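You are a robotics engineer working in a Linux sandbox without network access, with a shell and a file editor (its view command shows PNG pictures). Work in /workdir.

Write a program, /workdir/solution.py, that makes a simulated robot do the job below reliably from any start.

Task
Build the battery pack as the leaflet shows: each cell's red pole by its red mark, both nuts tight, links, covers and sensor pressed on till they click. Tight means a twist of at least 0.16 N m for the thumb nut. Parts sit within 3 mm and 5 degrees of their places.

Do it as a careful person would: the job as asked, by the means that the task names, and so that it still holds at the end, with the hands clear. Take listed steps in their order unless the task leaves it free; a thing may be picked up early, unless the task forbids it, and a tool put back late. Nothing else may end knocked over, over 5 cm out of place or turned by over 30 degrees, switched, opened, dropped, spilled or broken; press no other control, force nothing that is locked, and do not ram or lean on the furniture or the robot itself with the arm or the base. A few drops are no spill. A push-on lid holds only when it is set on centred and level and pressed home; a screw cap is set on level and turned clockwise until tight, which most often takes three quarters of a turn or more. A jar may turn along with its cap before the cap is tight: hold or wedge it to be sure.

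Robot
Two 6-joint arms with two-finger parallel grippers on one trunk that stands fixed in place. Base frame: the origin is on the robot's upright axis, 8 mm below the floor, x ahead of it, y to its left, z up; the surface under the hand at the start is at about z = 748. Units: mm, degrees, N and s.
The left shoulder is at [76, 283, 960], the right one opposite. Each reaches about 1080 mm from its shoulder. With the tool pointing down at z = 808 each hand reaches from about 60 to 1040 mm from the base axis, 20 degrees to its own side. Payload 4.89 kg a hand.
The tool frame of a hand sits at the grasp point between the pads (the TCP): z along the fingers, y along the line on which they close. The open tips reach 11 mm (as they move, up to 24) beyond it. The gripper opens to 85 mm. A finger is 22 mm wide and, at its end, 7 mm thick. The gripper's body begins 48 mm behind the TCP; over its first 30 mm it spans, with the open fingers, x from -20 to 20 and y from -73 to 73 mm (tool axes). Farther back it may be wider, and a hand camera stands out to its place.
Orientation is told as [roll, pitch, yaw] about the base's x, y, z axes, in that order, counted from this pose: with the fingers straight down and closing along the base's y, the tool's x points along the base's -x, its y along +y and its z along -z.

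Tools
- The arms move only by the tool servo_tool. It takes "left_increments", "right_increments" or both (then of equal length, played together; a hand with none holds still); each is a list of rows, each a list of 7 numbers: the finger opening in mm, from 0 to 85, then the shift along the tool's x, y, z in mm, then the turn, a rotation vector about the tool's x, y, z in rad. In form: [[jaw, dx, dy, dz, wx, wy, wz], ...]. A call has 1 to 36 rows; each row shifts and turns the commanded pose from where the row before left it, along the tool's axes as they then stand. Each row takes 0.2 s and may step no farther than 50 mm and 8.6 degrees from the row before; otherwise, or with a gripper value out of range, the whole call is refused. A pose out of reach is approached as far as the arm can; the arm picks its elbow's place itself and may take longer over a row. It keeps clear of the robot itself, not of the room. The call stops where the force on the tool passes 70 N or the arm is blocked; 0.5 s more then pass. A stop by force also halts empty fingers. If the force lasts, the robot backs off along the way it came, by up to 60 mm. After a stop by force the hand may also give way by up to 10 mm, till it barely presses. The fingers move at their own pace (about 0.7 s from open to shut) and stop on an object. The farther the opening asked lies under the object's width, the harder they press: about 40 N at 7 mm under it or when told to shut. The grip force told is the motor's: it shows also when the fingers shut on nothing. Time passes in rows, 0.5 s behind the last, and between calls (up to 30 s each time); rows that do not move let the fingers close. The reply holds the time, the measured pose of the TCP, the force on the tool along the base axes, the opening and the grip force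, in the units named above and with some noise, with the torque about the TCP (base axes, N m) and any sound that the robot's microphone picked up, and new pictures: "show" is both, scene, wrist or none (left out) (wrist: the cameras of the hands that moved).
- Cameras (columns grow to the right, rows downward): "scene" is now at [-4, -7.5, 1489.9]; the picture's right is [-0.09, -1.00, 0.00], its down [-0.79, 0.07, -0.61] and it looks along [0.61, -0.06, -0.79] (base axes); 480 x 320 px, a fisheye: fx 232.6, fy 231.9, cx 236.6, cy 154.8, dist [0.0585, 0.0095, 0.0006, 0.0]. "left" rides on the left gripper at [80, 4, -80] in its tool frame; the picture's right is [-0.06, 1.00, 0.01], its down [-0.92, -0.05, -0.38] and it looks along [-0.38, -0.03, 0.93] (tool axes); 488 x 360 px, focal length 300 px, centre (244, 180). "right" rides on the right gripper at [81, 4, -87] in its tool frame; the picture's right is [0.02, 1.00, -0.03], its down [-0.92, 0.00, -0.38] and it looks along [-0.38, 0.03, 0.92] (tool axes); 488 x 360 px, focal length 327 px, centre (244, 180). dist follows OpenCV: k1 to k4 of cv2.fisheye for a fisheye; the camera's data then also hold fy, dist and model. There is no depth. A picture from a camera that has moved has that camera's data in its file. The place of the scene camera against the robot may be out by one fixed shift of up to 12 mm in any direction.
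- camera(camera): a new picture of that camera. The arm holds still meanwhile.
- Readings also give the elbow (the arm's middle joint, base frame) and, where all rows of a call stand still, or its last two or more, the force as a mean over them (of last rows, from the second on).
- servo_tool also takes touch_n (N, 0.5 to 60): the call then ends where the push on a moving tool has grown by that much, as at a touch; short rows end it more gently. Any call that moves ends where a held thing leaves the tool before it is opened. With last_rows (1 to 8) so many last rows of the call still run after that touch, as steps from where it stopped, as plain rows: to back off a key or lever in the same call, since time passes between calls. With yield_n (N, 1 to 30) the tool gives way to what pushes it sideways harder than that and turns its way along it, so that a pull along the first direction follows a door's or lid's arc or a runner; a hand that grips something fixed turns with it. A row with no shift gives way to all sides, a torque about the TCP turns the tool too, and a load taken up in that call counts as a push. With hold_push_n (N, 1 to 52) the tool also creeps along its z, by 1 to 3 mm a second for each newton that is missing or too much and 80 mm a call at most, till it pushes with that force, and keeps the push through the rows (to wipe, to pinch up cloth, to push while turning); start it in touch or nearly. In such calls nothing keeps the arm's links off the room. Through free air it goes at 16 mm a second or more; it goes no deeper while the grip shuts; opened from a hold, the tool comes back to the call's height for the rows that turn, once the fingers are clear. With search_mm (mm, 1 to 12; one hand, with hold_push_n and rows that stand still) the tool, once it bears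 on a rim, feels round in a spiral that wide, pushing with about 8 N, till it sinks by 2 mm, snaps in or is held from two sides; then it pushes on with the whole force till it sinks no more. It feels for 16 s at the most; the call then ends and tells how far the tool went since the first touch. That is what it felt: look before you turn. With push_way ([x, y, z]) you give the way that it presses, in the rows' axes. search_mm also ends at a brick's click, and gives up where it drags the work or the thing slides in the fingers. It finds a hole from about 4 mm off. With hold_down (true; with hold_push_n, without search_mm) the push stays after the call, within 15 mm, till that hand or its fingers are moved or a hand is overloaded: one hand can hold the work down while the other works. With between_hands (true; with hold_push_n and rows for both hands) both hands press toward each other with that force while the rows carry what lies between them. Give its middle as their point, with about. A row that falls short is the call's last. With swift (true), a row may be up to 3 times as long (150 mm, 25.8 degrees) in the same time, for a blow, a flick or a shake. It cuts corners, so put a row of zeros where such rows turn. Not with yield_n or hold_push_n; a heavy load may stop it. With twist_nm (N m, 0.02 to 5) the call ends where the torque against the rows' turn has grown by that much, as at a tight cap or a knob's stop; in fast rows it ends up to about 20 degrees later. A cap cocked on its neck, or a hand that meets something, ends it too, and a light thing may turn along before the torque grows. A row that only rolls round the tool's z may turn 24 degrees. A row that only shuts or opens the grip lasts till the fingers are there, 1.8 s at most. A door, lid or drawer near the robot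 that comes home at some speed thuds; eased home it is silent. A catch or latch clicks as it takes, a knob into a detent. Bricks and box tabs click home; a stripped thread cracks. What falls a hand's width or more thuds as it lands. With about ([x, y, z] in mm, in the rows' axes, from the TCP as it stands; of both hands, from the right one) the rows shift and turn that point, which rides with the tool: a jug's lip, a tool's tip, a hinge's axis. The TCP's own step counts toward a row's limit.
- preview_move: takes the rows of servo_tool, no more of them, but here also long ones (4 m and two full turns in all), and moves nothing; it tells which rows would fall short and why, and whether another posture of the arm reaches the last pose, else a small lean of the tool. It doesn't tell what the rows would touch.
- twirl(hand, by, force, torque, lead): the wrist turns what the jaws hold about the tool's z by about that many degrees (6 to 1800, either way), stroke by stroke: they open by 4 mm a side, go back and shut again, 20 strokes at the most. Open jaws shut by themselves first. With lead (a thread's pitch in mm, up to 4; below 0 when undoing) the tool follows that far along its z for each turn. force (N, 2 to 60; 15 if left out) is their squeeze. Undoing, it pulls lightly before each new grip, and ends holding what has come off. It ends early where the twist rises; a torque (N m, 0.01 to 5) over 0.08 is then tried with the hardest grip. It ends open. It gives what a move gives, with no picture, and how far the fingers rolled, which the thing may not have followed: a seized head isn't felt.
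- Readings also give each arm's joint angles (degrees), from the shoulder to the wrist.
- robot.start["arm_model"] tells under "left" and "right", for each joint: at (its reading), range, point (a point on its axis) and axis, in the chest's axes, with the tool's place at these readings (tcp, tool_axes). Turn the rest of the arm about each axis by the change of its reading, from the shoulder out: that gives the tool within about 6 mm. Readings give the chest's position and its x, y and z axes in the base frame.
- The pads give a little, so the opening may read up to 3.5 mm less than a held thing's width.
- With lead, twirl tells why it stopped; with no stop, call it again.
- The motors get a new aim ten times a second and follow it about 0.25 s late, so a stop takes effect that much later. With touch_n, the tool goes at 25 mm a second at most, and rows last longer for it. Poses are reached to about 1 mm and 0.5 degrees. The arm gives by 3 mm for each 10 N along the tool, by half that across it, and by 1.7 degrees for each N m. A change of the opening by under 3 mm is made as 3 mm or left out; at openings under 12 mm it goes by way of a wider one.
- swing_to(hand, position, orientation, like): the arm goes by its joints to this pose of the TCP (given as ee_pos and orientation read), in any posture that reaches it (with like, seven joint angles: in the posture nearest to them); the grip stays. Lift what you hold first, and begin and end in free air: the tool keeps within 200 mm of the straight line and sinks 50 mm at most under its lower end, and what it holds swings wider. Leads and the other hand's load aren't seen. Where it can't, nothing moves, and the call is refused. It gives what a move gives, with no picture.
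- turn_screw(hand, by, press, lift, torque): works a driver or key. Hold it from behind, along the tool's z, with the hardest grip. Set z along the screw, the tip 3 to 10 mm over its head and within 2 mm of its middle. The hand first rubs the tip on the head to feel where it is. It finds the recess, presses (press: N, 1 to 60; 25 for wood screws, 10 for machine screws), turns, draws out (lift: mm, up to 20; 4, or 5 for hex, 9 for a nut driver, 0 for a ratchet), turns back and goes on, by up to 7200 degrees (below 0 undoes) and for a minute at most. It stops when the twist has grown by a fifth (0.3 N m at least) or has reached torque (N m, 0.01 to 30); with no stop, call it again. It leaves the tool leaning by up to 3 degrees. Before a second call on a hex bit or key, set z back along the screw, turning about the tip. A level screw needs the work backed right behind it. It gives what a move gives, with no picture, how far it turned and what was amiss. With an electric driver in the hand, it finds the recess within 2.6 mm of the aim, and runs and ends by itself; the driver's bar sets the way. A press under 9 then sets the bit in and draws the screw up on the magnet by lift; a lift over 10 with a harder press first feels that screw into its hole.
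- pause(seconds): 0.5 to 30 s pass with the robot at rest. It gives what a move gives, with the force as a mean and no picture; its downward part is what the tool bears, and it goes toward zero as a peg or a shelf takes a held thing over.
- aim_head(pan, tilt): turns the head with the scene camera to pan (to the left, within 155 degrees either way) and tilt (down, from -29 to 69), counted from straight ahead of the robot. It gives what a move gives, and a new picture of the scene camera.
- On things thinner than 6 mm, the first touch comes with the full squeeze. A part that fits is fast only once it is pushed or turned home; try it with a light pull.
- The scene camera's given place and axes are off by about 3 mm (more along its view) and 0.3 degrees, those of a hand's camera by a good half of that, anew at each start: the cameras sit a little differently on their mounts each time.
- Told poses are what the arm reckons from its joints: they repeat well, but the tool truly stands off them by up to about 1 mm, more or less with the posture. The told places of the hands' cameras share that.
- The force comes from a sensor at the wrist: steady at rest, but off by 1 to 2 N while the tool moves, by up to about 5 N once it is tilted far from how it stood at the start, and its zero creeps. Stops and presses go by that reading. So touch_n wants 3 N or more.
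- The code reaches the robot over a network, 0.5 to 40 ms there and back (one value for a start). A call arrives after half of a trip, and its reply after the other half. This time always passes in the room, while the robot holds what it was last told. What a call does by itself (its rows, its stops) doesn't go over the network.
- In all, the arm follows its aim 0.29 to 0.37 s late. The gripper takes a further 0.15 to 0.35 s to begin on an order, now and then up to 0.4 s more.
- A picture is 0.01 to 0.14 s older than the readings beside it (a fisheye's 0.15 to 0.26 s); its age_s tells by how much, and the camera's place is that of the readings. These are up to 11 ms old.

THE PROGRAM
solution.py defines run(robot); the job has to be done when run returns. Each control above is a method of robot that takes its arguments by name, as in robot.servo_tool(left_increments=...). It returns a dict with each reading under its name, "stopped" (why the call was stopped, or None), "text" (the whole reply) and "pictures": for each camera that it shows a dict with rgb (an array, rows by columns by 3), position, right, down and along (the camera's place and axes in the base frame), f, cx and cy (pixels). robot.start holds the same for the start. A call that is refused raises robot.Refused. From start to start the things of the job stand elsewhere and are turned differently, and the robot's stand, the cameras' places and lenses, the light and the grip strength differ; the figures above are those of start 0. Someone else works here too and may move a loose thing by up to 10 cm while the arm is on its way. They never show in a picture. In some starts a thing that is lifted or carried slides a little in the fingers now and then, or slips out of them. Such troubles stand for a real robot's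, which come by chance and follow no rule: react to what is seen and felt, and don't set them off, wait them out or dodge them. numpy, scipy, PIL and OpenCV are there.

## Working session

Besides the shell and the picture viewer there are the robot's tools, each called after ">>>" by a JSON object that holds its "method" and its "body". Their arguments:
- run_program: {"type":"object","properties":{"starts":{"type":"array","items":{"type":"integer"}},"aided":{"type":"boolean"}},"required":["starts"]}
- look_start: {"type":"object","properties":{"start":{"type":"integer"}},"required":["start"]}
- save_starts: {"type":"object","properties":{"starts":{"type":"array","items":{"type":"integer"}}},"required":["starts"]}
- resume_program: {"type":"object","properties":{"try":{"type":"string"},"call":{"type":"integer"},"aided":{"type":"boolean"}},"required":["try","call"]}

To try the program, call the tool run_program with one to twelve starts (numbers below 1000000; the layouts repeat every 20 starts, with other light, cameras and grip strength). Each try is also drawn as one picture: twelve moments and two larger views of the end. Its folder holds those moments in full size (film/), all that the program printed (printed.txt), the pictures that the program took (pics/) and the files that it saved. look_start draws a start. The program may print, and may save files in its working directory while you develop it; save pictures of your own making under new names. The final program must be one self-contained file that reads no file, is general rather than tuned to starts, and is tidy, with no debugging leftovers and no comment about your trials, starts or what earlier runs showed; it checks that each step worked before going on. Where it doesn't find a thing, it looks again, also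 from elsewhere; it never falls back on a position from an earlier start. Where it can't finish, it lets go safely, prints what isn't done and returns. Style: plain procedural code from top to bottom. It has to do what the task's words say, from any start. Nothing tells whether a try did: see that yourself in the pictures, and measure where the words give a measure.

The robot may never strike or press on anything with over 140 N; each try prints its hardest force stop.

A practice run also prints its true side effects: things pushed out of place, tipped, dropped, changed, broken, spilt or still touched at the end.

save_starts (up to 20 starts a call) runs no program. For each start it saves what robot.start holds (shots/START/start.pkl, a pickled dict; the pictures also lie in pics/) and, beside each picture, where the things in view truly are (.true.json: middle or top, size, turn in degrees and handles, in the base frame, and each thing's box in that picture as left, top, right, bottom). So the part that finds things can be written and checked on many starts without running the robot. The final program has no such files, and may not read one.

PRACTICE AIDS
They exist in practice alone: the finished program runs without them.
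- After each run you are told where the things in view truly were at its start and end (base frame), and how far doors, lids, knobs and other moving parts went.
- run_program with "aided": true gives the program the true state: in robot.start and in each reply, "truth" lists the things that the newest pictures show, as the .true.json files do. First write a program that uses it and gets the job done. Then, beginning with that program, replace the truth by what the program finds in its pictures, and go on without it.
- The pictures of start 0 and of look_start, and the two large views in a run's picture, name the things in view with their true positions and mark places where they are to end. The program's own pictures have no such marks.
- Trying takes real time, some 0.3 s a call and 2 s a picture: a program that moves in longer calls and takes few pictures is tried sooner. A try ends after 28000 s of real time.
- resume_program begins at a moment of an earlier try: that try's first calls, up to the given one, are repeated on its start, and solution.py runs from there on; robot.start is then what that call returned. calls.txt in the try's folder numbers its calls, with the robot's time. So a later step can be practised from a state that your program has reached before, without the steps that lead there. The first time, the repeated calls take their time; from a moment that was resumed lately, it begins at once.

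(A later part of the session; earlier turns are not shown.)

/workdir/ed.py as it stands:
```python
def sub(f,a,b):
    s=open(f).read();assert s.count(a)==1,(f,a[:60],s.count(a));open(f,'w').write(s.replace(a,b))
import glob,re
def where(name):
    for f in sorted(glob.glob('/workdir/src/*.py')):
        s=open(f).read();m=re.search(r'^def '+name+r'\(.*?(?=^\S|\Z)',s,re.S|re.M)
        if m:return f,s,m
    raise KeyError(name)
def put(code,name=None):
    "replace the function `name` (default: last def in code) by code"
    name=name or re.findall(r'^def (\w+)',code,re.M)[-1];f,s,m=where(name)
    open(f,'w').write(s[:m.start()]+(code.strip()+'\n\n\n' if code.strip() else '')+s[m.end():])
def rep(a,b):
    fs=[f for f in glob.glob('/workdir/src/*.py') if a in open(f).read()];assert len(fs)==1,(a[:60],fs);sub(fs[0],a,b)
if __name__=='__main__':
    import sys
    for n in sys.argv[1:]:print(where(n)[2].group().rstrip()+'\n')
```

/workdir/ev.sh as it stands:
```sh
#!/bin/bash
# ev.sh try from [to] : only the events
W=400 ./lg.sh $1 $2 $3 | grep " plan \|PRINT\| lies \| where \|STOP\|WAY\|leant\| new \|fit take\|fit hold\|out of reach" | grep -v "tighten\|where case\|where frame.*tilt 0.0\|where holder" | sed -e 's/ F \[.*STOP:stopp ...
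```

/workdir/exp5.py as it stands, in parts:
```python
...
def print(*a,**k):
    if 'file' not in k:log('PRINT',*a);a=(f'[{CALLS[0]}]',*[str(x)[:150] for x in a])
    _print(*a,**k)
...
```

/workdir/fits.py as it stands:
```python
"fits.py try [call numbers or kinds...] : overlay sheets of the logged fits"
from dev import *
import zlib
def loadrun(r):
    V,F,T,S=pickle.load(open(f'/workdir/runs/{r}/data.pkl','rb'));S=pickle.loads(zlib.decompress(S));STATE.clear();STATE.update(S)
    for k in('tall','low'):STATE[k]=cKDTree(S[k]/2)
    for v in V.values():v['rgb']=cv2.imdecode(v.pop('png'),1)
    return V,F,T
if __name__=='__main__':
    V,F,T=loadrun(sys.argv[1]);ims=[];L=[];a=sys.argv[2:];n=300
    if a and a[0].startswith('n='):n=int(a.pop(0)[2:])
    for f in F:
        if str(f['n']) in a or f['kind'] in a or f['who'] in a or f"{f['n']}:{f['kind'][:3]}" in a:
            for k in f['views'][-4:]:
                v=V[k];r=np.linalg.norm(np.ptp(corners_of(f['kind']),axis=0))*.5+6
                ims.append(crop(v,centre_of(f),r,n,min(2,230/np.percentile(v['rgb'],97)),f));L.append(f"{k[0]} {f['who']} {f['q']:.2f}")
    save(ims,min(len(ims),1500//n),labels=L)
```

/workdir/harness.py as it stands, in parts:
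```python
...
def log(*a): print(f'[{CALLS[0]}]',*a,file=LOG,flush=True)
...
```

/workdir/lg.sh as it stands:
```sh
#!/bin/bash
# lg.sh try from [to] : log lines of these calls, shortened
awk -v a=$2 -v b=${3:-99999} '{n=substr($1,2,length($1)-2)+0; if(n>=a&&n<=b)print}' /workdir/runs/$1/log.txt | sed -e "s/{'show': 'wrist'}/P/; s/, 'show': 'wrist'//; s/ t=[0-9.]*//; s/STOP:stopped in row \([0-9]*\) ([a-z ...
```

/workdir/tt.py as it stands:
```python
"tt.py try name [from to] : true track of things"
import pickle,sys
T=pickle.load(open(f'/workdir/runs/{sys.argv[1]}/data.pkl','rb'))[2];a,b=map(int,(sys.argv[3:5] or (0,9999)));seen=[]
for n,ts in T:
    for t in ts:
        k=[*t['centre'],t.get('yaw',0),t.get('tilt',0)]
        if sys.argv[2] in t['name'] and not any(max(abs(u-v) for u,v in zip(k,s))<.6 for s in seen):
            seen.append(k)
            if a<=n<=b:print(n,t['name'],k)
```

```bash
cd /workdir && cat harness.py | head -120; cat vw.py; cat src/40_fit*
```

```text
# ================= development harness =================
import pickle,zlib,base64,sys,traceback
np.set_printoptions(precision=2,suppress=True,linewidth=200)
LOG=open('log.txt','w');CALLS=[0];LIMIT=[1000];FITS=[];VIEWS={};TRUTH=[]
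def log(*a): print(f'[{CALLS[0]}]',*a,file=LOG,flush=True)
def bare(v): return {k:v[k] for k in('hand','told','f','centre','tool','opening','n')}
class Spy:
    def __init__(s,r): s.r=r;s.start=r.start;s.Refused=r.Refused
    def __getattr__(s,name):
        def call(**k):
            assert CALLS[0]<LIMIT[0],'call limit';r=getattr(s.r,name)(**k);CALLS[0]+=1
            who='>'.join(f.name for f in traceback.extract_stack()[-5:-1] if f.name not in('play','run','stay','go','wrapped'))
            h=k.get('hand') or [h for h in HANDS if h+'_increments' in k][0]
            extra=[l for l in r['text'].split('\n') if l.strip() and not l.startswith(('left_','right_','chest','head pan','time_s','truth','left joints','right joints','stopped in','stops so far','hardest press'))]
            log(who,h[0],len(k.get(h+'_increments',[])),{a:b for a,b in k.items() if 'incre' not in a and a!='hand'} or '',f"t={r.get('time_s')}",r.get(h+'_ee_pos'),'F',r.get(h+'_ft_force'),'T',r.get(h+'_wrist_torque'),'w',r.get(h+'_grip_width'),r.get(h+'_grip_force'),'STOP:'+str(r['stopped'])[:90] if r.get('stopped') else '',' / '.join(extra)[:400])
            if r.get('truth'):TRUTH.append((CALLS[0],[{a:t[a] for a in('name','centre','yaw','tilt','foot_top_z') if a in t} for t in r['truth']]))
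            return r
        return call
_make_view=make_view
def make_view(hand,p):
    v=_make_view(hand,p);v['n']=CALLS[0];VIEWS[(CALLS[0],hand)]=dict(bare(v),png=cv2.imencode('.png',v['rgb'])[1]);return v
_fit_edges=fit_edges
def fit_edges(kind,pose,views,doubt,others=(),axes=None,**k):
    p,q=_fit_edges(kind,pose,views,doubt,others,axes,**k);who=sys._getframe(1).f_code.co_name
    if who not in('new_parts','how_it_lies','measure_hold','<genexpr>','weighed','<listcomp>','where_expected'):
        A=shift(*apply(pose,middle_of(kind))) if axes is None else axes;d=inverse(A)@p@inverse(pose)@A
        log('  fit',who,kind,'on_edge %.2f'%q,'moved',d[:3,3],turn_of(d),'at',p[:3,3],'yaw %.1f tilt %.1f'%(heading(p[:,0]),angle_between(p[:3,2],UP)))
        FITS.append(dict(n=CALLS[0],who=who,kind=kind,before=pose,pose=p,q=q,views=[(v['n'],v['hand']) for v in views],others=[{'kind':o['kind'],'pose':o['pose']} for o in others]))
    return p,q
_mh=measure_hold
def measure_hold(hand,*a):
    S=STATE[hand];b=S['pose']@S['hold'];r=_mh(hand,*a);p=S['pose']@S['hold'];A=S['pose']@shift(z=15);k=S['load']['kind'];q=_fit_edges(k,p,[S['view']],[.01]*6,reaches=(2,))[1]
    log('  fit hold',k,'on_edge %.2f'%q,'moved',change_of(inverse(A)@p@inverse(b)@A),'at',p[:3,3])
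    FITS.append(dict(n=CALLS[0],who='hold',kind=k,before=b,pose=p,q=q,views=[(S['view']['n'],hand)],others=[]));return r
_how=how_it_lies
def how_it_lies(kind,middle,views,others):
    p,q,l=_how(kind,middle,views,others);log('  lies',kind,'on_edge %.2f lead %.2f'%(q,l),'at',p[:3,3],'z axis',p[:3,2])
    FITS.append(dict(n=CALLS[0],who='lies',kind=kind,before=shift(*middle),pose=p,q=q,views=[(v['n'],v['hand']) for v in views],others=[{'kind':o['kind'],'pose':o['pose']} for o in others]));return p,q,l
_where=where_expected
def where_expected(part,views):
    p,q=_where(part,views);log('  where',part['kind'],'on_edge %.2f'%q,'moved',(p-part['pose'])[:3,3],'at',p[:3,3],'yaw %.1f tilt %.1f'%(heading(p[:,0]),angle_between(p[:3,2],UP)))
    FITS.append(dict(n=CALLS[0],who='where',kind=part['kind'],before=part['pose'],pose=p,q=q,views=[(v['n'],v['hand']) for v in views],others=[{'kind':o['kind'],'pose':o['pose']} for o in all_but(part)]));return p,q
_new=new_parts
def new_parts(kind,views,low,high,fallen=False):
    r=_new(kind,views,low,high,fallen);log('  new',kind,*[f"{np.round(centre_of(p)).astype(int)}{p['score']:.2f}" for p in r[:5]]);return r
_plan=make_plan
def make_plan(part,base,seat):
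    p=_plan(part,base,seat);log('  plan',part['kind'],p.get('hand'),'lean %.0f'%angle_between(p.get('pose',DOWNWARD)[:3,2],-UP),'fuss %.0f'%p.get('fuss',0),'cost %.0f'%p['cost'],p.get('base',{}).get('kind','table'),p.get('goal',np.eye(4))[:3,3]);return p
def packed():
    S={k:v for k,v in STATE.items() if k!='robot'}
    for h in HANDS:S[h]={k:v for k,v in S[h].items() if k!='view'}
    for k in('tall','low'):S[k]=np.round(S[k].data*2).astype(np.int16)
    return zlib.compress(pickle.dumps(S))
def snapshot(tag=''):
    open(f'state{CALLS[0]}.bin','wb').write(packed());log('=== snapshot',tag)
def restore(robot,blob,n):
    S=pickle.loads(zlib.decompress(base64.b64decode(blob)));STATE.update({'clicked':False,'safe_level':0,**S},robot=robot);CALLS[0]=n
    for k in('tall','low'):STATE[k]=cKDTree(S[k]/2)
    note(robot.start)
def finish():
    pickle.dump((VIEWS,FITS,TRUTH,packed()),open('data.pkl','wb'))
_free_way=free_way
def free_way(hand,goal):
    p=_free_way(hand,goal)
    if not p:log('  NOWAY',hand,STATE[hand]['aim'][:3,3],goal[:3,3])
    else:
        room=clearance(hand,np.array(p),STATE[hand]['opening'] if STATE[hand]['load'] else STATE[hand]['jaw'])
        if room.min()<min(room[0],room[-1],18)-2.5 or room.min()<4:log('  TIGHTWAY',hand,'room %.0f %.0f %.0f'%(room[0],room.min(),room[-1]),p[room.argmin()][:3,3])
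    return p
"vw.py try x y z r n calls... : crops round a point"
from fits import *
V,F,T=loadrun(sys.argv[1]);p=np.array(sys.argv[2:5],float);r=float(sys.argv[5]);n=int(sys.argv[6])
ks=[k for k in V if str(k[0]) in sys.argv[7:]]
save([crop(V[k],p,r,n,min(2,230/np.percentile(V[k]['rgb'],97))) for k in ks],min(len(ks),1500//n),labels=[str(k[0]) for k in ks])
# ---------------------------------------------------------------- measuring parts in pictures

BLUR_DOUBT = 0.3


def placed(poses, points):
    """Points of a part for each of its poses."""
    return (points * STATE["scale"]) @ poses[:, :3, :3].transpose(0, 2, 1) + poses[:, None, :3, 3]


def silhouette_match(kind, poses, views):
    """How well the part's colour fills its silhouette at each of these poses, and ends with it."""
    shape, found, seen = SHAPES[kind], 0.0, 0.0
    for view in views:
        pixels = project(view, placed(poses, shape["solid"]))
        rim = np.take_along_axis(pixels, np.argmax(pixels @ circle(0, 0, 0, 1, 14)[:, :2].T, 1)[..., None], 1)
        rim, middle = (rim + np.roll(rim, 1, 1)) / 2, pixels.mean(1, keepdims=True)
        rings = np.concatenate([middle + size * (rim - middle) for size in (0.7, 0.9, 1.12, 1.3)], 1)
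        shown = sample(open_sight(view), rings)
        found, seen = found + shown * sample(colour_map(view, shape["colour"]), rings), seen + shown
    inner, outer = (found.reshape(len(poses), 2, -1).sum(2) / np.maximum(seen.reshape(len(poses), 2, -1).sum(2), 14)).T
    return inner - outer


def sockets_seen(kind, pose, views):
    """A half if the close views plainly show sockets in the part's underside, minus a half if they show it without."""
    sockets, total = SHAPES[kind].get("sockets", ()), 0.0
    for x in sockets:
        middle, ratios = apply(pose, (x * STATE["scale"], 0, 0)), []
        for view in views:
            sight = camera_pose(view)[:3, 3] - middle
            across = unit(np.cross(sight, pose[:3, 2]))
            pixels = project(view, middle + np.outer([-5.2, -1, 1, 5.2], across)[:, None]
                             + np.outer([-1, 0, 1], np.cross(across, pose[:3, 2])))
            if sample(open_sight(view), pixels).min() > 0.9 and np.linalg.norm(sight) < 300 and unit(sight) @ pose[:3, 2] < -0.25:
                grey = sample(balanced(view), pixels).mean((1, 2))
                ratios.append(grey[1:3].mean() / (min(grey[0], grey[3]) + 0.001))
        total += (ramp(min(ratios), 0.84, -0.16) - 0.5) / len(sockets) if ratios else 0
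    return total


def close_likeness(kind, pose, views):
    """The likeness of a well fitted pose, counting sockets that show on the underside or on another side."""
    elsewhere = max(0, *[sockets_seen(kind, other, views) for other in turned_over(kind, pose)])
    return likeness(kind, pose[None], views)[0] + 0.6 * (sockets_seen(kind, pose, views) - elsewhere)


def likeness(kind, poses, views):
    """How well the colours in the views agree with a part at each of these poses."""
    total = silhouette_match(kind, poses, views) if SHAPES[kind].get("silhouette") else np.zeros(len(poses))
    for points, facing, colour, weight in SHAPES[kind]["spots"]:
        world = placed(poses, points)
        found, seen = 0.0, 0.0
        for view in views:
            pixels = project(view, world)
            shown = sample(open_sight(view), pixels)
            if facing is not None:
                toward = unit(camera_pose(view)[:3, 3] - world[:, 0])
                shown = shown * ramp(np.sum(toward * (poses[:, :3, :3] @ facing), 1), 0.15, 0.1)[:, None]
            found = found + shown * sample(colour_map(view, colour), pixels)
            seen = seen + shown
        total += weight * np.mean(found / np.maximum(seen, max(1, len(views) / 4)), 1)
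    return total


def best_pose(kind, poses, views, play_room, rounds=7):
    """Improves the likeliest of the poses by trying ever smaller shifts and turns about the part's middle."""
    dice = np.random.default_rng(0)
    scores = likeness(kind, poses, views)
    for size in np.geomspace(1, 0.12, rounds):
        keep = np.argsort(-scores)[:max(4, int(16 * size))]
        tried = np.repeat(poses[keep], 240 // len(keep), 0)
        change = dice.normal(size=(len(tried), 6)) * play_room * size
        middle = tried[:, :3, :3] @ middle_of(kind) + tried[:, :3, 3]
        tried[:, :3, :3] = Rotation.from_rotvec(change[:, 3:], degrees=True).as_matrix() @ tried[:, :3, :3]
        tried[:, :3, 3] = middle + change[:, :3] - tried[:, :3, :3] @ middle_of(kind)
        poses, scores = np.concatenate([poses[keep], tried]), np.r_[scores[keep], likeness(kind, tried, views)]
    return poses[np.argmax(scores)], float(scores.max())


def colour_share(colour, views, grid):
    """For each point of a level grid, the share of the views that show this colour there, and their number."""
    found, seen = 0.0, 0.0
    for view in views:
        image, shown = from_above(view, colour_map(view, colour), grid)
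        found, seen = found + image * shown, seen + shown
    return found / np.maximum(seen, 2), seen


def colour_peaks(colour, views, grids, blur, least, count):
    """The places on a stack of level grids where most views show this colour."""
    width = blur / (grids[0][1, 0, 0] - grids[0][0, 0, 0])
    shares = [colour_share(colour, views, grid)[0] for grid in grids]
    share = np.array([cv2.GaussianBlur(layer, (0, 0), width) - cv2.GaussianBlur(layer, (0, 0), 3 * width) for layer in shares])
    peaks = (share == ndimage.maximum_filter(share, int(3 * width) + 2)) & (share > least)
    return np.array(grids)[peaks][np.argsort(-share[peaks])][:count]


def behind(eye, points, pose, blocks):
    """Which points are hidden from the eye by one of the blocks."""
    eye, points = apply(inverse(pose), eye), apply(inverse(pose), points)
    rays = unit(eye - points) + 1e-9
    hidden = np.zeros(len(points), bool)
    for low, high in blocks:
        first, second = (low - points) / rays, (high - points) / rays
        hidden |= np.maximum(first, second).min(1) > np.maximum(np.minimum(first, second).max(1), 2.5)
    return hidden


def outline_points(kind, pose, view, others):
    """Points along the edges of a part that the view should show, with their outward ways and colours."""
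    shape, scale = SHAPES[kind], STATE["scale"]
    loops = [(polygon * scale, colour, True) for polygon, colour in shape["marks"]]
    if shape["solid"] is not None:
        pixels = project(view, apply(pose, shape["solid"] * scale)).astype(np.float32)
        rim = cv2.convexHull(pixels, clockwise=True, returnPoints=False)[:, 0]
        loops.append((shape["solid"][rim] * scale, shape["colour"], False))
    rows = [np.zeros((0, 9))]
    for loop, colour, printed in loops:
        pixels = project(view, apply(pose, loop))
        if cv2.contourArea(pixels.astype(np.float32), True) > -8:
            continue
        for start, end, step in zip(loop, np.roll(loop, -1, 0), np.roll(pixels, -1, 0) - pixels):
            count = int(np.clip(1.15 * np.linalg.norm(step) ** 0.5, 1, 16))
            shares = (np.arange(count)[:, None] + 1) / (count + 1)
            rows.append(np.c_[start + shares * (end - start),
                              np.tile([*unit([-step[1], step[0]]), *CHANNELS[colour], printed], (count, 1))])
    rows = np.vstack(rows)
    eye, world = camera_pose(view)[:3, 3], apply(pose, rows[:, :3])
    half, tip = view["opening"] / 2, tip_reach(view["opening"])
    fingers = np.array([((-13, half - 0.5, -60), (13, half + 16, tip + 2)), ((-13, -half - 16, -60), (13, 0.5 - half, tip + 2))])
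    hidden = behind(eye, world, view["tool"], fingers)
    hidden |= behind(eye, world, pose, np.array(shape["blocks"]) * scale) & (rows[:, 8] > 0)
    for other in others:
        hidden |= behind(eye, world, other["pose"], np.array(SHAPES[other["kind"]]["blocks"]) * scale + [[-1], [1]])
    return rows[~hidden, :3], rows[~hidden, 3:5], rows[~hidden, 5:8]


def nearest_edges(view, pixels, outward, channels, reach):
    """Searches across each expected edge for the real one; gives its place and whether there is one."""
    steps = np.arange(-reach - 1.5, reach + 1.6, 0.5)
    across = pixels[:, None] + steps[None, :, None] * outward[:, None]
    along = (outward[:, ::-1] * (1, -1))[:, None]
    profile = sum(sample(balanced(view), across + offset * along) for offset in (-1, 0, 1)) / 3
    slope = -2 * ndimage.gaussian_filter1d(profile, 1.4, axis=1, order=1, mode="nearest")
    strength = np.where(channels.any(1)[:, None], np.sum(slope * channels[:, None], 2), np.linalg.norm(slope, axis=2))
    before, middle, after = strength[:, :-2], strength[:, 1:-1], strength[:, 2:]
    peaks = middle * (middle >= before) * (middle > after)
    best = np.arange(len(pixels)), np.argmax(peaks * np.exp(-0.5 * (steps[1:-1] / reach) ** 2), 1)
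    curve = np.minimum(before[best] - 2 * middle[best] + after[best], -1e-6)
    offset = steps[1:-1][best[1]] + 0.25 * (before[best] - after[best]) / curve
    return pixels + offset[:, None] * outward, peaks[best] > 0.02


def fit_edges(kind, pose, views, doubt, others=(), axes=None, reaches=(7, 4, 2.5), scale_doubt=0.0, mount_doubt=0.0):
    """Moves a part's outline onto the edges in the views.

    doubt tells how far the pose may be out along and about the axes (by default the base's, at the part's middle).
    The parts' common scale and the seat of the camera on its hand can be found at the same time.
    Gives the pose and the share of the outline that lies on an edge.
    """
    axes = shift(*apply(pose, middle_of(kind))) if axes is None else axes
    side, scale = STATE[views[0]["hand"]], STATE["scale"]
    mount = side["mount_error"]
    doubts = np.r_[doubt, mount_doubt * np.array([1, 1, 1, 0.1, 0.1, 0.1]), scale_doubt, BLUR_DOUBT]
    free = np.flatnonzero(doubts)

    def take(change):
        side["mount_error"], STATE["scale"] = mount @ stepped(change[6:12]), scale + change[12]
        return axes @ stepped(change) @ inverse(axes) @ pose

    def misses(change, edges):
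        moved = take(change)
        return np.concatenate([np.sum((project(view, apply(moved, points * STATE["scale"])) - found) * outward, 1)
                               for view, points, outward, found in edges] + [[]]) + change[13]

    change = np.zeros(14)
    for reach in reaches:
        moved, edges, expected = take(change), [], 0
        for view in views:
            points, outward, channels = outline_points(kind, moved, view, others)
            pixels = project(view, apply(moved, points))
            inside = np.all((pixels > reach + 3) & (pixels < np.array(view["rgb"].shape[1::-1]) - reach - 4), 1)
            if inside.any():
                found, good = nearest_edges(view, pixels[inside], outward[inside], channels[inside], reach)
                edges.append((view, points[inside][good] / STATE["scale"], outward[inside][good], found[good]))
                expected += inside.sum()
        for _ in range(4):
            miss = misses(change, edges)
            slopes = np.array([misses(change + 0.01 * doubts * (np.arange(14) == index), edges) - miss for index in free]) * 100
            weighted = slopes / (1 + (miss / (0.25 * reach)) ** 2)
            step = np.linalg.solve(weighted @ slopes.T + np.eye(len(free)), weighted @ miss + change[free] / doubts[free])
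            change[free] -= step * doubts[free]
    on_edge = np.sum(np.exp(-misses(change, edges) ** 2)) / max(expected, 12)
    return take(change), float(on_edge)
```

```bash
cd /workdir && export OMP_NUM_THREADS=1 OPENBLAS_NUM_THREADS=1 && python - <<'E'
from fits import *
V,F,T=loadrun('031_start3')
import cv2
ks=[k for k in V if k[0] in (499,502,498,497)]
print(ks)
im=np.hstack([V[k]['rgb'] for k in ks[-3:]])
cv2.imwrite('v/a.jpg',im[:,:,::-1])
E
```

```text
[(497, 'right'), (499, 'right'), (502, 'right')]
```

View /workdir/v/a.jpg

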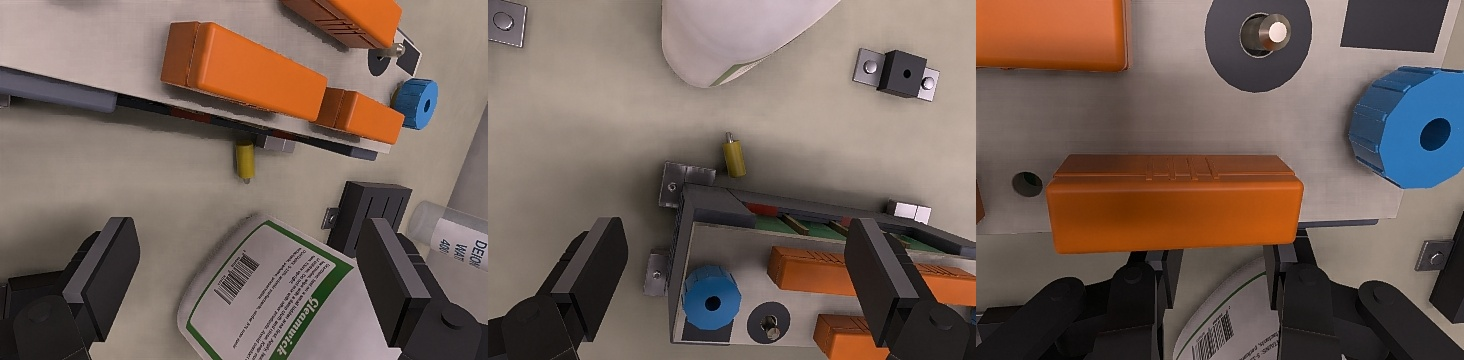

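```bash
cd /workdir && W=210 ./lg.sh 031_start13 432 470 | grep -v "look_from\|go_exactly\|snapshot" | cut -c1-210
```

```text
[434] where frame on_edge 0.86 moved [0.03 0.46 0.35] at [685.98 -30.83 814.95] yaw -91.8 tilt 0.0
[435] take>travel>follow r 22 P [525.4,-287.0,785.6] F [-0.8,0.3,-0.1] T [-0.05,-0.14,0.04] w 32.0 0.2 
[435] fit take red cover on_edge 0.92 moved [0.36 0.07 0.03] [-0. 0. 0.03] at [ 570.54 -287.9 742.3 ] yaw -90.8 tilt 89.9
[436] carry>take r 11 {'touch_n': 4} [545.8,-286.9,760.9] F [-1.1,-0.3,0.5] T [0.0,-0.11,0.1] w 32.0 0.1 
[437] take>set_jaws r 2 [545.8,-287.0,761.0] F [-1.0,-0.5,0.8] T [0.03,-0.1,0.13] w 15.6 73.7 
[438] carry>lift r 8 {'touch_n': 5} [545.8,-287.1,791.2] F [-0.9,-0.1,0.0] T [-0.02,-0.15,0.07] w 15.6 73.5 
[439] insert>travel>follow r 32 P [668.5,-59.3,880.9] F [-0.4,-0.6,-0.9] T [-0.04,-0.01,0.02] w 15.6 73.7 
[439] fit hold red cover on_edge 0.45 moved [ 3.52 -0.27 4.2 0.03 0.08 0.03] at [668.05 -83.33 856.1 ]
[439] fit insert frame on_edge 0.90 moved [-0.16 -0.39 0.01] [ 0. 0. -0.05] at [685.82 -31.22 814.95] yaw -91.9 tilt 0.0
[442] carry>insert r 16 {'touch_n': 4} [668.8,-53.7,854.9] F [0.3,-0.6,0.0] T [0.01,0.05,-0.02] w 15.6 73.8 TOUCH 7
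[443] carry>insert r 2 P [668.8,-53.8,854.9] F [0.1,-1.0,-0.4] T [0.04,0.05,-0.02] w 15.6 73.2 
[443] fit hold red cover on_edge 0.47 moved [-9.75 0.13 7.92 -0.01 -0.14 0.01] at [668.23 -77.76 817.51]
[444] advance>bear_down r 12 {'touch_n': 14} [668.9,-53.2,854.7] F [-0.2,-0.9,0.1] T [0.01,0.04,0.0] w 15.6 73.8 TOUCH 8
[445] advance>bear_down r 19 {'touch_n': 28} [669.2,-52.6,854.3] F [-0.4,-1.4,4.1] T [-0.06,0.06,-0.04] w 15.6 73.2 TOUCH 12
[446] advance>bear_down r 25 {'touch_n': 42} [669.6,-47.0,844.8] F [-4.3,6.4,41.6] T [-0.78,0.03,-0.05] w 15.6 73.5 
[447] advance>bear_down r 18 {'touch_n': 56} [669.9,-45.5,843.6] F [-2.8,-0.5,6.0] T [-0.08,0.19,-0.03] w 15.6 73.4 STOP:stopped in row 13 (right hand): the force on the tool passed its limit at 72 N (the readi
[448] let_go>set_jaws r 2 [669.0,-45.3,843.4] F [-3.1,-0.9,0.4] T [0.0,0.06,-0.04] w 24.0 0.1 
[449] advance>let_go r 7 P [671.5,-1.6,874.5] F [-0.1,-0.4,-0.7] T [-0.05,0.02,-0.01] w 24.4 0.0 
[449] fit advance red cover on_edge 0.06 moved [ 0.29 0.1 -0.78] [0. 0. 0.] at [668.85 -77.8 820.29] yaw -91.9 tilt 0.0
[451] where red cover on_edge 0.28 moved [0.76 1.17 1.13] at [669.6 -76.63 821.42] yaw -91.8 tilt 0.0
[451] lies red cover on_edge 0.84 lead 0.26 at [669.86 -75.23 828.36] z axis [0.02 1. 0. ]
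[451] plan red cover right lean 28 fuss 41 cost 79 table [566.98 -44.82 742.49]
[452] take>travel>follow r 16 P [659.5,-81.8,882.2] F [-0.5,0.7,0.1] T [-0.07,-0.11,-0.02] w 24.0 0.2 
[452] fit take red cover on_edge 0.73 moved [-0. -0.11 -0. ] [-0. 0. 0.] at [669.86 -75.34 828.36] yaw 178.7 tilt 90.0
[453] carry>take r 11 {'touch_n': 4} [666.7,-65.8,851.2] F [-0.1,0.2,0.2] T [-0.02,-0.07,0.01] w 24.0 0.1 
[454] take>set_jaws r 2 [665.8,-65.9,851.2] F [-2.5,0.0,0.7] T [-0.05,0.0,0.04] w 15.6 73.5 
[455] carry>lift r 8 {'touch_n': 5} [665.5,-65.6,853.0] F [-2.1,0.7,2.9] T [-0.03,-0.06,0.01] w 15.6 73.8 TOUCH 3
[456] let_go>set_jaws r 2 [666.5,-66.5,851.4] F [-0.3,0.7,0.4] T [-0.1,-0.08,0.0] w 23.6 0.2 
[457] lift>let_go r 7 P [655.3,-90.0,899.7] F [0.1,0.6,0.0] T [-0.05,-0.05,0.01] w 23.6 0.1 
[457] PRINT red cover: it does not come free
[459] where red cover on_edge 0.86 moved [ 0.64 -0.08 -1.94] at [670.75 -75.13 828.25] yaw 179.0 tilt 90.1
[459] plan red cover right lean 19 fuss 38 cost 92 table [566.98 -44.82 743.92]
[460] take>travel>follow r 36 [660.9,-60.1,881.2] F [-0.3,-0.6,-0.2] T [0.05,-0.04,0.06] w 23.2 0.0 
[461] take>travel>follow r 1 P [660.9,-60.1,881.2] F [-0.4,-0.6,0.0] T [0.06,-0.06,0.06] w 23.2 0.1 
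[461] fit take red cover on_edge 0.95 moved [ 0.05 0.05 -0. ] [0. 0. 0.] at [670.79 -75.08 828.25] yaw 179.0 tilt 90.1
[462] carry>take r 11 {'touch_n': 4} [666.8,-67.8,849.4] F [-0.4,-0.3,0.1] T [0.01,-0.04,0.05] w 23.2 0.2 
[463] take>set_jaws r 2 [666.5,-68.7,849.6] F [-0.2,-0.2,0.0] T [0.01,0.0,0.05] w 15.6 73.7 
[464] carry>lift r 8 {'touch_n': 5} [666.8,-68.6,879.5] F [-0.1,0.0,-0.9] T [-0.06,-0.03,0.02] w 15.6 73.2 
[465] set_down>travel>follow r 32 P [562.4,-48.9,795.4] F [-0.7,0.4,0.5] T [-0.06,-0.1,0.02] w 15.6 73.8 
[465] fit hold red cover on_edge 0.88 moved [ 0.01 0.08 0.26 -0. 0.05 -0.01] at [566.83 -44.44 773.26]
[466] carry>set_down r 8 {'touch_n': 4} [562.7,-49.0,772.8] F [-0.7,0.0,0.3] T [-0.01,-0.11,0.02] w 15.6 73.4 
[467] carry>set_down r 14 {'touch_n': 3} [562.9,-48.9,764.5] F [-0.1,0.2,-0.1] T [0.0,-0.09,0.03] w 15.6 73.7 TOUCH 12
[468] let_go>set_jaws r 2 [562.8,-48.8,764.5] F [-0.5,0.3,-0.2] T [-0.03,-0.1,0.02] w 23.6 0.1 
[469] carry>let_go r 7 P [552.5,-58.9,817.4] F [-0.6,0.7,-0.7] T [-0.08,-0.13,-0.01] w 23.6 0.2 
```

```bash
cd /workdir && W=140 ./ev.sh 031_start4 100 175 | head -50
```

```text
[100] where cell 0.14 at [720.32 58.62 746.28] yaw 173.0 tilt 0.0
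[100] lies cell 0.90 lead 0.40 at [716.49 59.79 754.98] z axis [-0.99 0.13 0. ]
[103] where cell 0.08 at [722.57 59.41 741.28] yaw 169.2 tilt 0.0
[103] lies cell 0.74 lead 0.75 at [716.53 59.85 755.03] z axis [-0.99 0.13 0. ]
[103] plan cell left lean 10 fuss 10 cost 17 table [564.73 -58.44 754.64]
[104] fit take cell 0.59 at [716.87 59.41 755.02] yaw 108.9 tilt 90.0
[107] TIGHTWAY left room -1 -1 30 [684.19 63.86 797.57]
[108] fit hold cell 0.55 at [564.58 -58.34 783.74]
[115] where cell 0.68 at [564.25 -57.48 754.71] yaw 152.9 tilt 89.7
[115] plan cell left lean 34 fuss 0 cost 6 table [540. -33.71 742.16]
[116] fit take cell 0.00 at [564.25 -57.48 754.71] yaw 152.9 tilt 89.7
[116] PRINT cell: it is not where it was
[119] where cell 0.01 at [563.82 -56.71 754.51] yaw 152.9 tilt 89.7
[119] lies cell 0.71 lead 0.37 at [613.57 9.09 754.02] z axis [-0.7 0.72 0.02]
[122] where cell 0.00 at [563.82 -56.71 754.51] yaw 152.9 tilt 89.7
[122] lies cell 0.66 lead 0.80 at [613.13 8.91 754.53] z axis [-0.69 0.72 0.01]
[122] plan cell left lean 1 fuss 0 cost 5 table [515.27 -58.44 754.64]
[122] PRINT cell: a move was refused: 85.95129027658146 is not a number from 0 to 85
[125] where cell 0.66 at [613.04 9.13 754.25] yaw 94.9 tilt 89.3
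[125] plan cell left lean 1 fuss 0 cost 5 table [515.27 -58.44 754.64]
[125] PRINT cell: a move was refused: 85.95129027658146 is not a number from 0 to 85
[129] where cell 0.66 at [613.03 9.28 754.27] yaw 94.9 tilt 89.3
[129] plan cell left lean 1 fuss 0 cost 5 table [515.27 -58.44 754.64]
[129] PRINT cell: a move was refused: 85.95129027658146 is not a number from 0 to 85
[133] where cell 0.65 at [613.16 9.29 754.25] yaw 94.9 tilt 89.3
[133] plan cell left lean 1 fuss 0 cost 5 table [515.27 -58.44 754.64]
[133] PRINT cell: a move was refused: 85.95129027658146 is not a number from 0 to 85
[137] where cell 0.66 at [612.95 9.12 754.54] yaw 94.9 tilt 89.3
[137] plan cell left lean 1 fuss 0 cost 5 table [515.27 -58.44 754.64]
[137] PRINT cell: a move was refused: 85.95129027658146 is not a number from 0 to 85
[141] where cell 0.66 at [613.04 9.17 754.3 ] yaw 94.9 tilt 89.3
[141] plan cell left lean 1 fuss 0 cost 5 table [515.27 -58.44 754.64]
[141] PRINT cell: a move was refused: 85.95129027658146 is not a number from 0 to 85
[145] where cell 0.64 at [613.04 9.14 754.41] yaw 94.9 tilt 89.3
[145] plan cell left lean 1 fuss 0 cost 5 table [515.27 -58.44 754.64]
[145] PRINT cell: a move was refused: 85.95129027658146 is not a number from 0 to 85
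[149] where cell 0.64 at [613.01 9.22 754.41] yaw 94.9 tilt 89.3
[149] plan cell left lean 1 fuss 0 cost 5 table [515.27 -58.44 754.64]
[149] PRINT cell: a move was refused: 85.95129027658146 is not a number from 0 to 85
[153] where cell 0.66 at [612.99 9.12 754.42] yaw 94.9 tilt 89.3
[153] plan cell left lean 1 fuss 0 cost 5 table [515.27 -58.44 754.64]
[153] PRINT cell: a move was refused: 85.95129027658146 is not a number from 0 to 85
[157] where cell 0.67 at [612.82 9.17 754.38] yaw 94.9 tilt 89.3
[157] plan cell left lean 1 fuss 0 cost 5 table [515.27 -58.44 754.64]
[157] PRINT cell: a move was refused: 85.95129027658146 is not a number from 0 to 85
[161] where cell 0.67 at [613.06 9.12 754.06] yaw 94.9 tilt 89.3
[161] plan cell left lean 1 fuss 0 cost 5 table [515.27 -58.44 754.64]
[161] PRINT cell: a move was refused: 85.95129027658146 is not a number from 0 to 85
[163] PRINT not done: cell,cell,cell,cell,frame,nut,nut,link,link,link,sensor,red cover,black cover
```

```bash
cd /workdir && export OMP_NUM_THREADS=1 OPENBLAS_NUM_THREADS=1 && python fits.py 031_start13 n=330 435 439 443 449 | tail -3; python tt.py 031_start13 "red cover" 434 450
```

```text
(no output)
```

View /workdir/v/a.jpg

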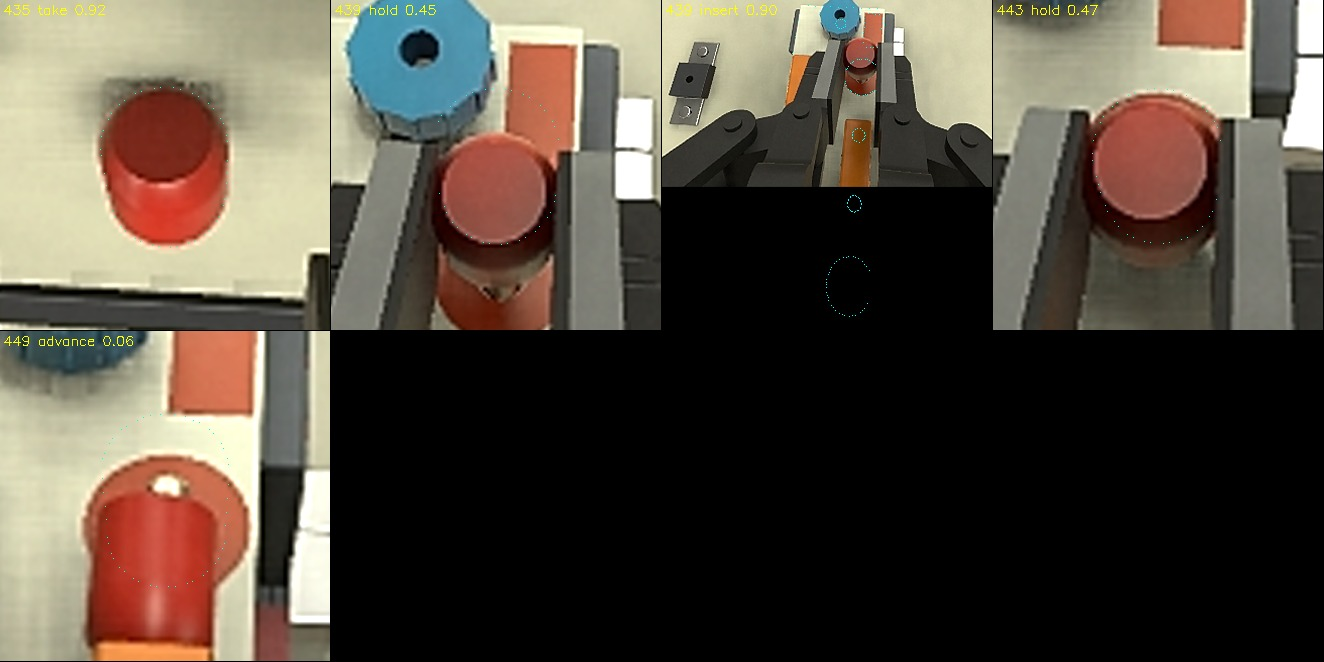

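```bash
cd /workdir && python - <<'E'
import re,glob,collections,numpy as np
D=collections.defaultdict(list)
for f in sorted(glob.glob('runs/03[01]_*/log.txt')+glob.glob('runs/029_*/log.txt')):
    for l in open(f):
        m=re.match(r'\[(\d+)\]\s+fit hold (.*) on_edge ([\d.]+) moved \[(.*?)\]',l)
        if m:
            v=np.array(m[4].split(),float);D[m[2]].append((float(m[3]),np.linalg.norm(v[:3]),f.split('/')[1],m[1]))
for k,v in D.items():
    q=np.array([x[0] for x in v]);print(k,len(v),np.percentile(q,[5,25,50,75]).round(2))
    print('   ',' '.join(f"{x[2].replace('_start','/')}:{x[3]}({x[0]:.2f},{x[1]:.1f})" for x in v if x[1]>1.2))
E
python ed.py cover_shape 2>/dev/null | head -30; grep -n "cover" src/30_shapes.py
```

```text
barrier 58 [0.45 0.8  0.86 0.91]
    029/11:47(0.81,3.6) 029/11:81(0.88,1.9) 029/2:60(0.86,1.7) 029/2:76(0.83,1.2) 029/6:59(0.43,14.6) 030/9:74(0.87,1.3) 031/6:61(0.85,5.3) 031/8:78(0.42,1.2)
cell 82 [0.52 0.6  0.63 0.65]
    029/7:136(0.52,2.1) 030/8:158(0.71,1.4)
frame 16 [0.77 0.81 0.81 0.82]
    
nut 33 [0.69 0.78 0.8  0.82]
    029/7:164(0.88,2.0) 029/7:229(0.82,1.2) 029/9:163(0.82,1.2) 030/2:167(0.79,1.5)
link 94 [0.59 0.7  0.8  0.86]
    029/10:386(0.81,1.3) 029/2:401(0.84,2.2) 029/6:390(0.03,14.3) 029/6:430(0.76,1.6) 029/7:377(0.89,2.1) 030/15:356(0.89,1.4) 030/15:369(0.74,1.2) 030/2:350(0.67,1.8) 030/2:410(0.83,1.8) 030/2:423(0.81,1.6) 031/1:353(0.80,1.6) 031/13:360(0.92,1.4) 031/8:383(0.90,1.5)
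sensor 44 [0.37 0.61 0.81 0.9 ]
    029/10:457(0.37,9.9) 029/7:422(0.46,14.3) 030/9:463(0.95,2.1) 031/1:452(0.58,1.2) 031/13:392(0.94,1.4)
red cover 17 [0.37 0.5  0.79 0.88]
    029/10:476(0.38,8.5) 029/7:445(0.86,2.3) 030/2:488(0.91,1.5) 030/2:501(0.52,1.6) 031/13:425(0.71,1.2) 031/13:439(0.45,5.5) 031/13:443(0.47,12.6)
black cover 37 [0.6  0.62 0.76 0.86]
    029/7:477(0.96,2.0) 030/12:493(0.70,1.8) 030/15:464(0.79,2.6) 030/15:484(0.63,1.8) 030/15:487(0.60,1.2) 030/15:504(0.82,2.8) 030/15:511(0.62,1.3) 030/15:543(0.81,2.6) 030/15:549(0.76,3.6) 031/5:481(0.93,1.9) 031/6:443(0.58,2.1)
12:ROUND = ("nut", "sensor", "red cover", "black cover")
172:          "red cover": small_shape("red", COVER, holes=(0,)),
173:          "black cover": small_shape("black", COVER, holes=(0,))}
174:SHAPES["black cover"]["spots"].append((surroundings((-14, -14, -5), (14, 14, 25)), None, "dark", -1.0))
```

```bash
cd /workdir && export OMP_NUM_THREADS=1 OPENBLAS_NUM_THREADS=1 && cat fits.py && sed -n 1,45p src/30_shapes.py && sed -n 120,189p src/30_shapes.py
```

```text
"fits.py try [call numbers or kinds...] : overlay sheets of the logged fits"
from dev import *
import zlib
def loadrun(r):
    V,F,T,S=pickle.load(open(f'/workdir/runs/{r}/data.pkl','rb'));S=pickle.loads(zlib.decompress(S));STATE.clear();STATE.update(S)
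    for k in('tall','low'):STATE[k]=cKDTree(S[k]/2)
    for v in V.values():v['rgb']=cv2.imdecode(v.pop('png'),1)
    return V,F,T
if __name__=='__main__':
    V,F,T=loadrun(sys.argv[1]);ims=[];L=[];a=sys.argv[2:];n=300
    if a and a[0].startswith('n='):n=int(a.pop(0)[2:])
    for f in F:
        if str(f['n']) in a or f['kind'] in a or f['who'] in a or f"{f['n']}:{f['kind'][:3]}" in a:
            for k in f['views'][-4:]:
                v=V[k];r=np.linalg.norm(np.ptp(corners_of(f['kind']),axis=0))*.5+6
                ims.append(crop(v,centre_of(f),r,n,min(2,230/np.percentile(v['rgb'],97)),f));L.append(f"{k[0]} {f['who']} {f['q']:.2f}")
    save(ims,min(len(ims),1500//n),labels=L)
# ---------------------------------------------------------------- what the parts look like

HUES = {"red": (1, 13, 0.30), "orange": (20, 10, 0.45), "yellow": (49, 10, 0.42),
        "tan": (46, 22, 0.22), "green": (125, 32, 0.20), "blue": (206, 14, 0.38)}
CHANNELS = {"red": (0.8, -0.55, -0.25), "orange": (0.6, -0.1, -0.7), "yellow": (0.3, 0.25, -0.85),
            "tan": (0.7, 0.2, -0.7), "green": (-0.75, 0.55, -0.2), "blue": (-0.8, 0.0, 0.55),
            "dark": (-0.58, -0.58, -0.58), "black": (-0.58, -0.58, -0.58),
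            "light": (0.58, 0.58, 0.58), "any": (0.0, 0.0, 0.0)}
PITCH, ROW, STUD = 31.4, 15.7, 79.45
FLOOR, RIB, WALL, DECK, LID = 4.6, 9.7, 44.6, 78.2, 84.3
BAYS = PITCH * np.array([-1.5, -0.5, 0.5, 1.5])
ROUND = ("nut", "sensor", "red cover", "black cover")
LAID_IN = ("barrier", "cell", "frame")


def ramp(values, middle, width):
    return np.clip((values - middle) / width + 0.5, 0, 1)


def colour_map(view, colour):
    """How well each pixel fits a colour, from zero to one."""
    if colour not in view:
        hue, strength, value = cv2.split(cv2.cvtColor(cv2.GaussianBlur(balanced(view), (0, 0), 0.6), cv2.COLOR_RGB2HSV))
        if colour == "dark":
            view[colour] = ramp(value, 0.66, -0.4) * ramp(strength * value, 0.22, -0.1)
        elif colour == "grey":
            blueness = balanced(view)[..., 2] - balanced(view)[..., 0]
            view[colour] = ramp(value - 4 * blueness, 0.6, -0.3) * ramp(strength * value, 0.24, -0.1)
        elif colour == "light":
            view[colour] = ramp(value, 0.9, 0.8) * ramp(strength, 0.2, -0.15)
        elif colour == "table":
            tint = cv2.GaussianBlur(balanced(view), (0, 0), 1.0) / TABLE_TINT.astype(np.float32)
            view[colour] = ramp(np.ptp(tint, axis=2) / (value + 0.01), 0.085, -0.04) * ramp(value, 0.6, 0.2)
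            view[colour] *= ramp(cv2.morphologyEx(value, cv2.MORPH_TOPHAT, np.ones((15, 15))), 0.2, -0.1)
        elif colour == "black":
            around = cv2.morphologyEx(value, cv2.MORPH_CLOSE, np.ones((61, 61)))
            view[colour] = ramp(value / (around + 0.001), 0.65, -0.4) * ramp(strength, 0.35, -0.15)
        elif colour == "metal":
            shine = cv2.morphologyEx(np.log(value + 0.05), cv2.MORPH_GRADIENT, np.ones((7, 7)))
            view[colour] = ramp(shine, 0.45, 0.4) * ramp(strength, 0.35, -0.15)
        elif colour == "bright line":
            view[colour] = ramp(cv2.morphologyEx(value, cv2.MORPH_TOPHAT, np.ones((9, 9))), 0.15, 0.3)
        else:
            middle, spread, least = HUES[colour]
            off = np.abs((hue - middle + 180) % 360 - 180)
        (np.vstack([lattice(0, [-35, 35], [40, 62]), lattice(0, [-15, 15], 72)]), None, "tan", -0.3),
        (lattice(0, np.linspace(-27, 27, 7), 63), UP, "bright line", 0.5),
        (lattice([-7, 7], [-20, 0, 20], 63), UP, "bright line", -0.3),
        (lattice([-16, 16], [-30, 0, 30], 12), UP, "dark", 0.5)])


def frame_shape():
    holes = [(x, ROW, 3.55) for x in BAYS] + [(x, -ROW, 3.55) for x in BAYS[1:3]]
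    holes += [(0, ROW, 2.5), (STUD, 0, 3.3), (-STUD, 0, 3.3)]
    discs = [(BAYS[0], -ROW, 10.67), (BAYS[3], -ROW, 10.67)]
    marks = [(circle(x, y, 6, radius, 14), "dark") for x, y, radius in holes + discs]
    marks += [(rectangle(side * 65.05, side * 87.2, -26.15, -14.95, 6), "dark") for side in (-1, 1)]
    printed = np.vstack([circle(BAYS[3], -ROW, 6, 7, 6), lattice([69, 76, 83], -20.5, 6)])
    return {"colour": "red", "solid": None, "rests": [np.eye(4), spin(x=60), spin(x=-60)], "key": ("red", (BAYS[3], -ROW, 6), 7),
            "marks": marks + [(rectangle(-90.8, 90.8, -27.5, 27.5, 6), "light")],
            "blocks": [((-90.8, -27.5, 0), (90.8, 27.5, 6))],
            "spots": [(printed, UP, "red", 0.4), (printed * (-1, 1, 1), UP, "dark", 0.35),
                      (np.vstack([lattice([-85, -62, -31, 31, 62, 85], [8, 23], 6), lattice([-28, 0, 28], [-22, -5], 6)]),
                       UP, "light", 0.45)]}


def small_shape(colour, solid, holes=(), pin=False):
    low, high = solid.min(0), solid.max(0)
    middle, half = (low + high) / 2, (high - low) / 2
    inside = middle + half * lattice([-0.65, 0, 0.65], [-0.55, 0.55], [-0.7, 0.7])
    shape = {"colour": colour, "silhouette": True, "solid": solid, "rests": [np.eye(4), spin(x=90), spin(x=180)], "blocks": [(low, high)],
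             "sockets": holes, "marks": [(circle(x, 0, 0, 3.85, 12)[::-1], "dark") for x in holes],
             "spots": [(inside, None, colour, 1.0), (surroundings(low, high), None, colour, -0.9)]}
    if pin:
        dots = lattice([-1, 1], [-1, 1], [3, 5])
        shape["spots"] += [(-dots, None, "metal", 0.3), (dots + (high[2] + 1) * UP, None, "metal", -0.2)]
    return shape


def nut_shape():
    shape = small_shape("blue", np.vstack([cylinder(11.8, 4, 14.6), circle(0, 0, 0, 6)]))
    return dict(shape, marks=[(circle(0, 0, 14.6, 3.1, 12), "dark")], rests=shape["rests"][:2])


def holder_shape():
    shape = small_shape("black", corners((-13.8, -13.8, 0), (13.8, 13.8, 11.4)))
    shape["spots"] += [(circle(0, 0, 6, 12.5), None, "black", 0.5), (circle(0, 0, 6, 40, 40), None, "dark", -2.0)]
    return dict(shape, marks=[(circle(0, 0, 11.4, 2.85), "dark")], rests=[np.eye(4)])


COVER = np.vstack([cylinder(7.75, 0, 16.7), circle(0, 0, 19.7, 5.8)])
LINK = np.vstack([rectangle(-22.5, 22.5, -6.2, 6.2, 0), rectangle(-22.4, 22.4, -6.85, 6.85, 16), rectangle(-21.6, 21.6, -6, 6, 16.7)])
SENSOR = np.vstack([cylinder(5.7, 0, 22.3), circle(0, 0, 23.3, 5.1)])
SHAPES = {"case": case_shape(), "cell": cell_shape(), "barrier": barrier_shape(), "racked barrier": racked_barrier_shape(),
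          "frame": frame_shape(), "nut": nut_shape(), "holder": holder_shape(), "rack": {"blocks": [((-22.5, -42, 0), (22.5, 42, 23))]},
          "link": dict(small_shape("orange", LINK, holes=(-ROW, ROW)), rests=[np.eye(4), spin(x=90), spin(x=180), spin(y=90)]),
          "sensor": dict(small_shape("yellow", SENSOR, pin=True), feet=(0, 12)),
          "red cover": small_shape("red", COVER, holes=(0,)),
          "black cover": small_shape("black", COVER, holes=(0,))}
SHAPES["black cover"]["spots"].append((surroundings((-14, -14, -5), (14, 14, 25)), None, "dark", -1.0))


def middle_of(kind):
    blocks = np.array(SHAPES[kind]["blocks"][:2 if kind == "case" else 1], float)
    return blocks.mean((0, 1)) * STATE["scale"]


def centre_of(part):
    return apply(part["pose"], middle_of(part["kind"]))


def corners_of(kind):
    return np.vstack([corners(*block) for block in SHAPES[kind]["blocks"]]) * STATE["scale"]
```

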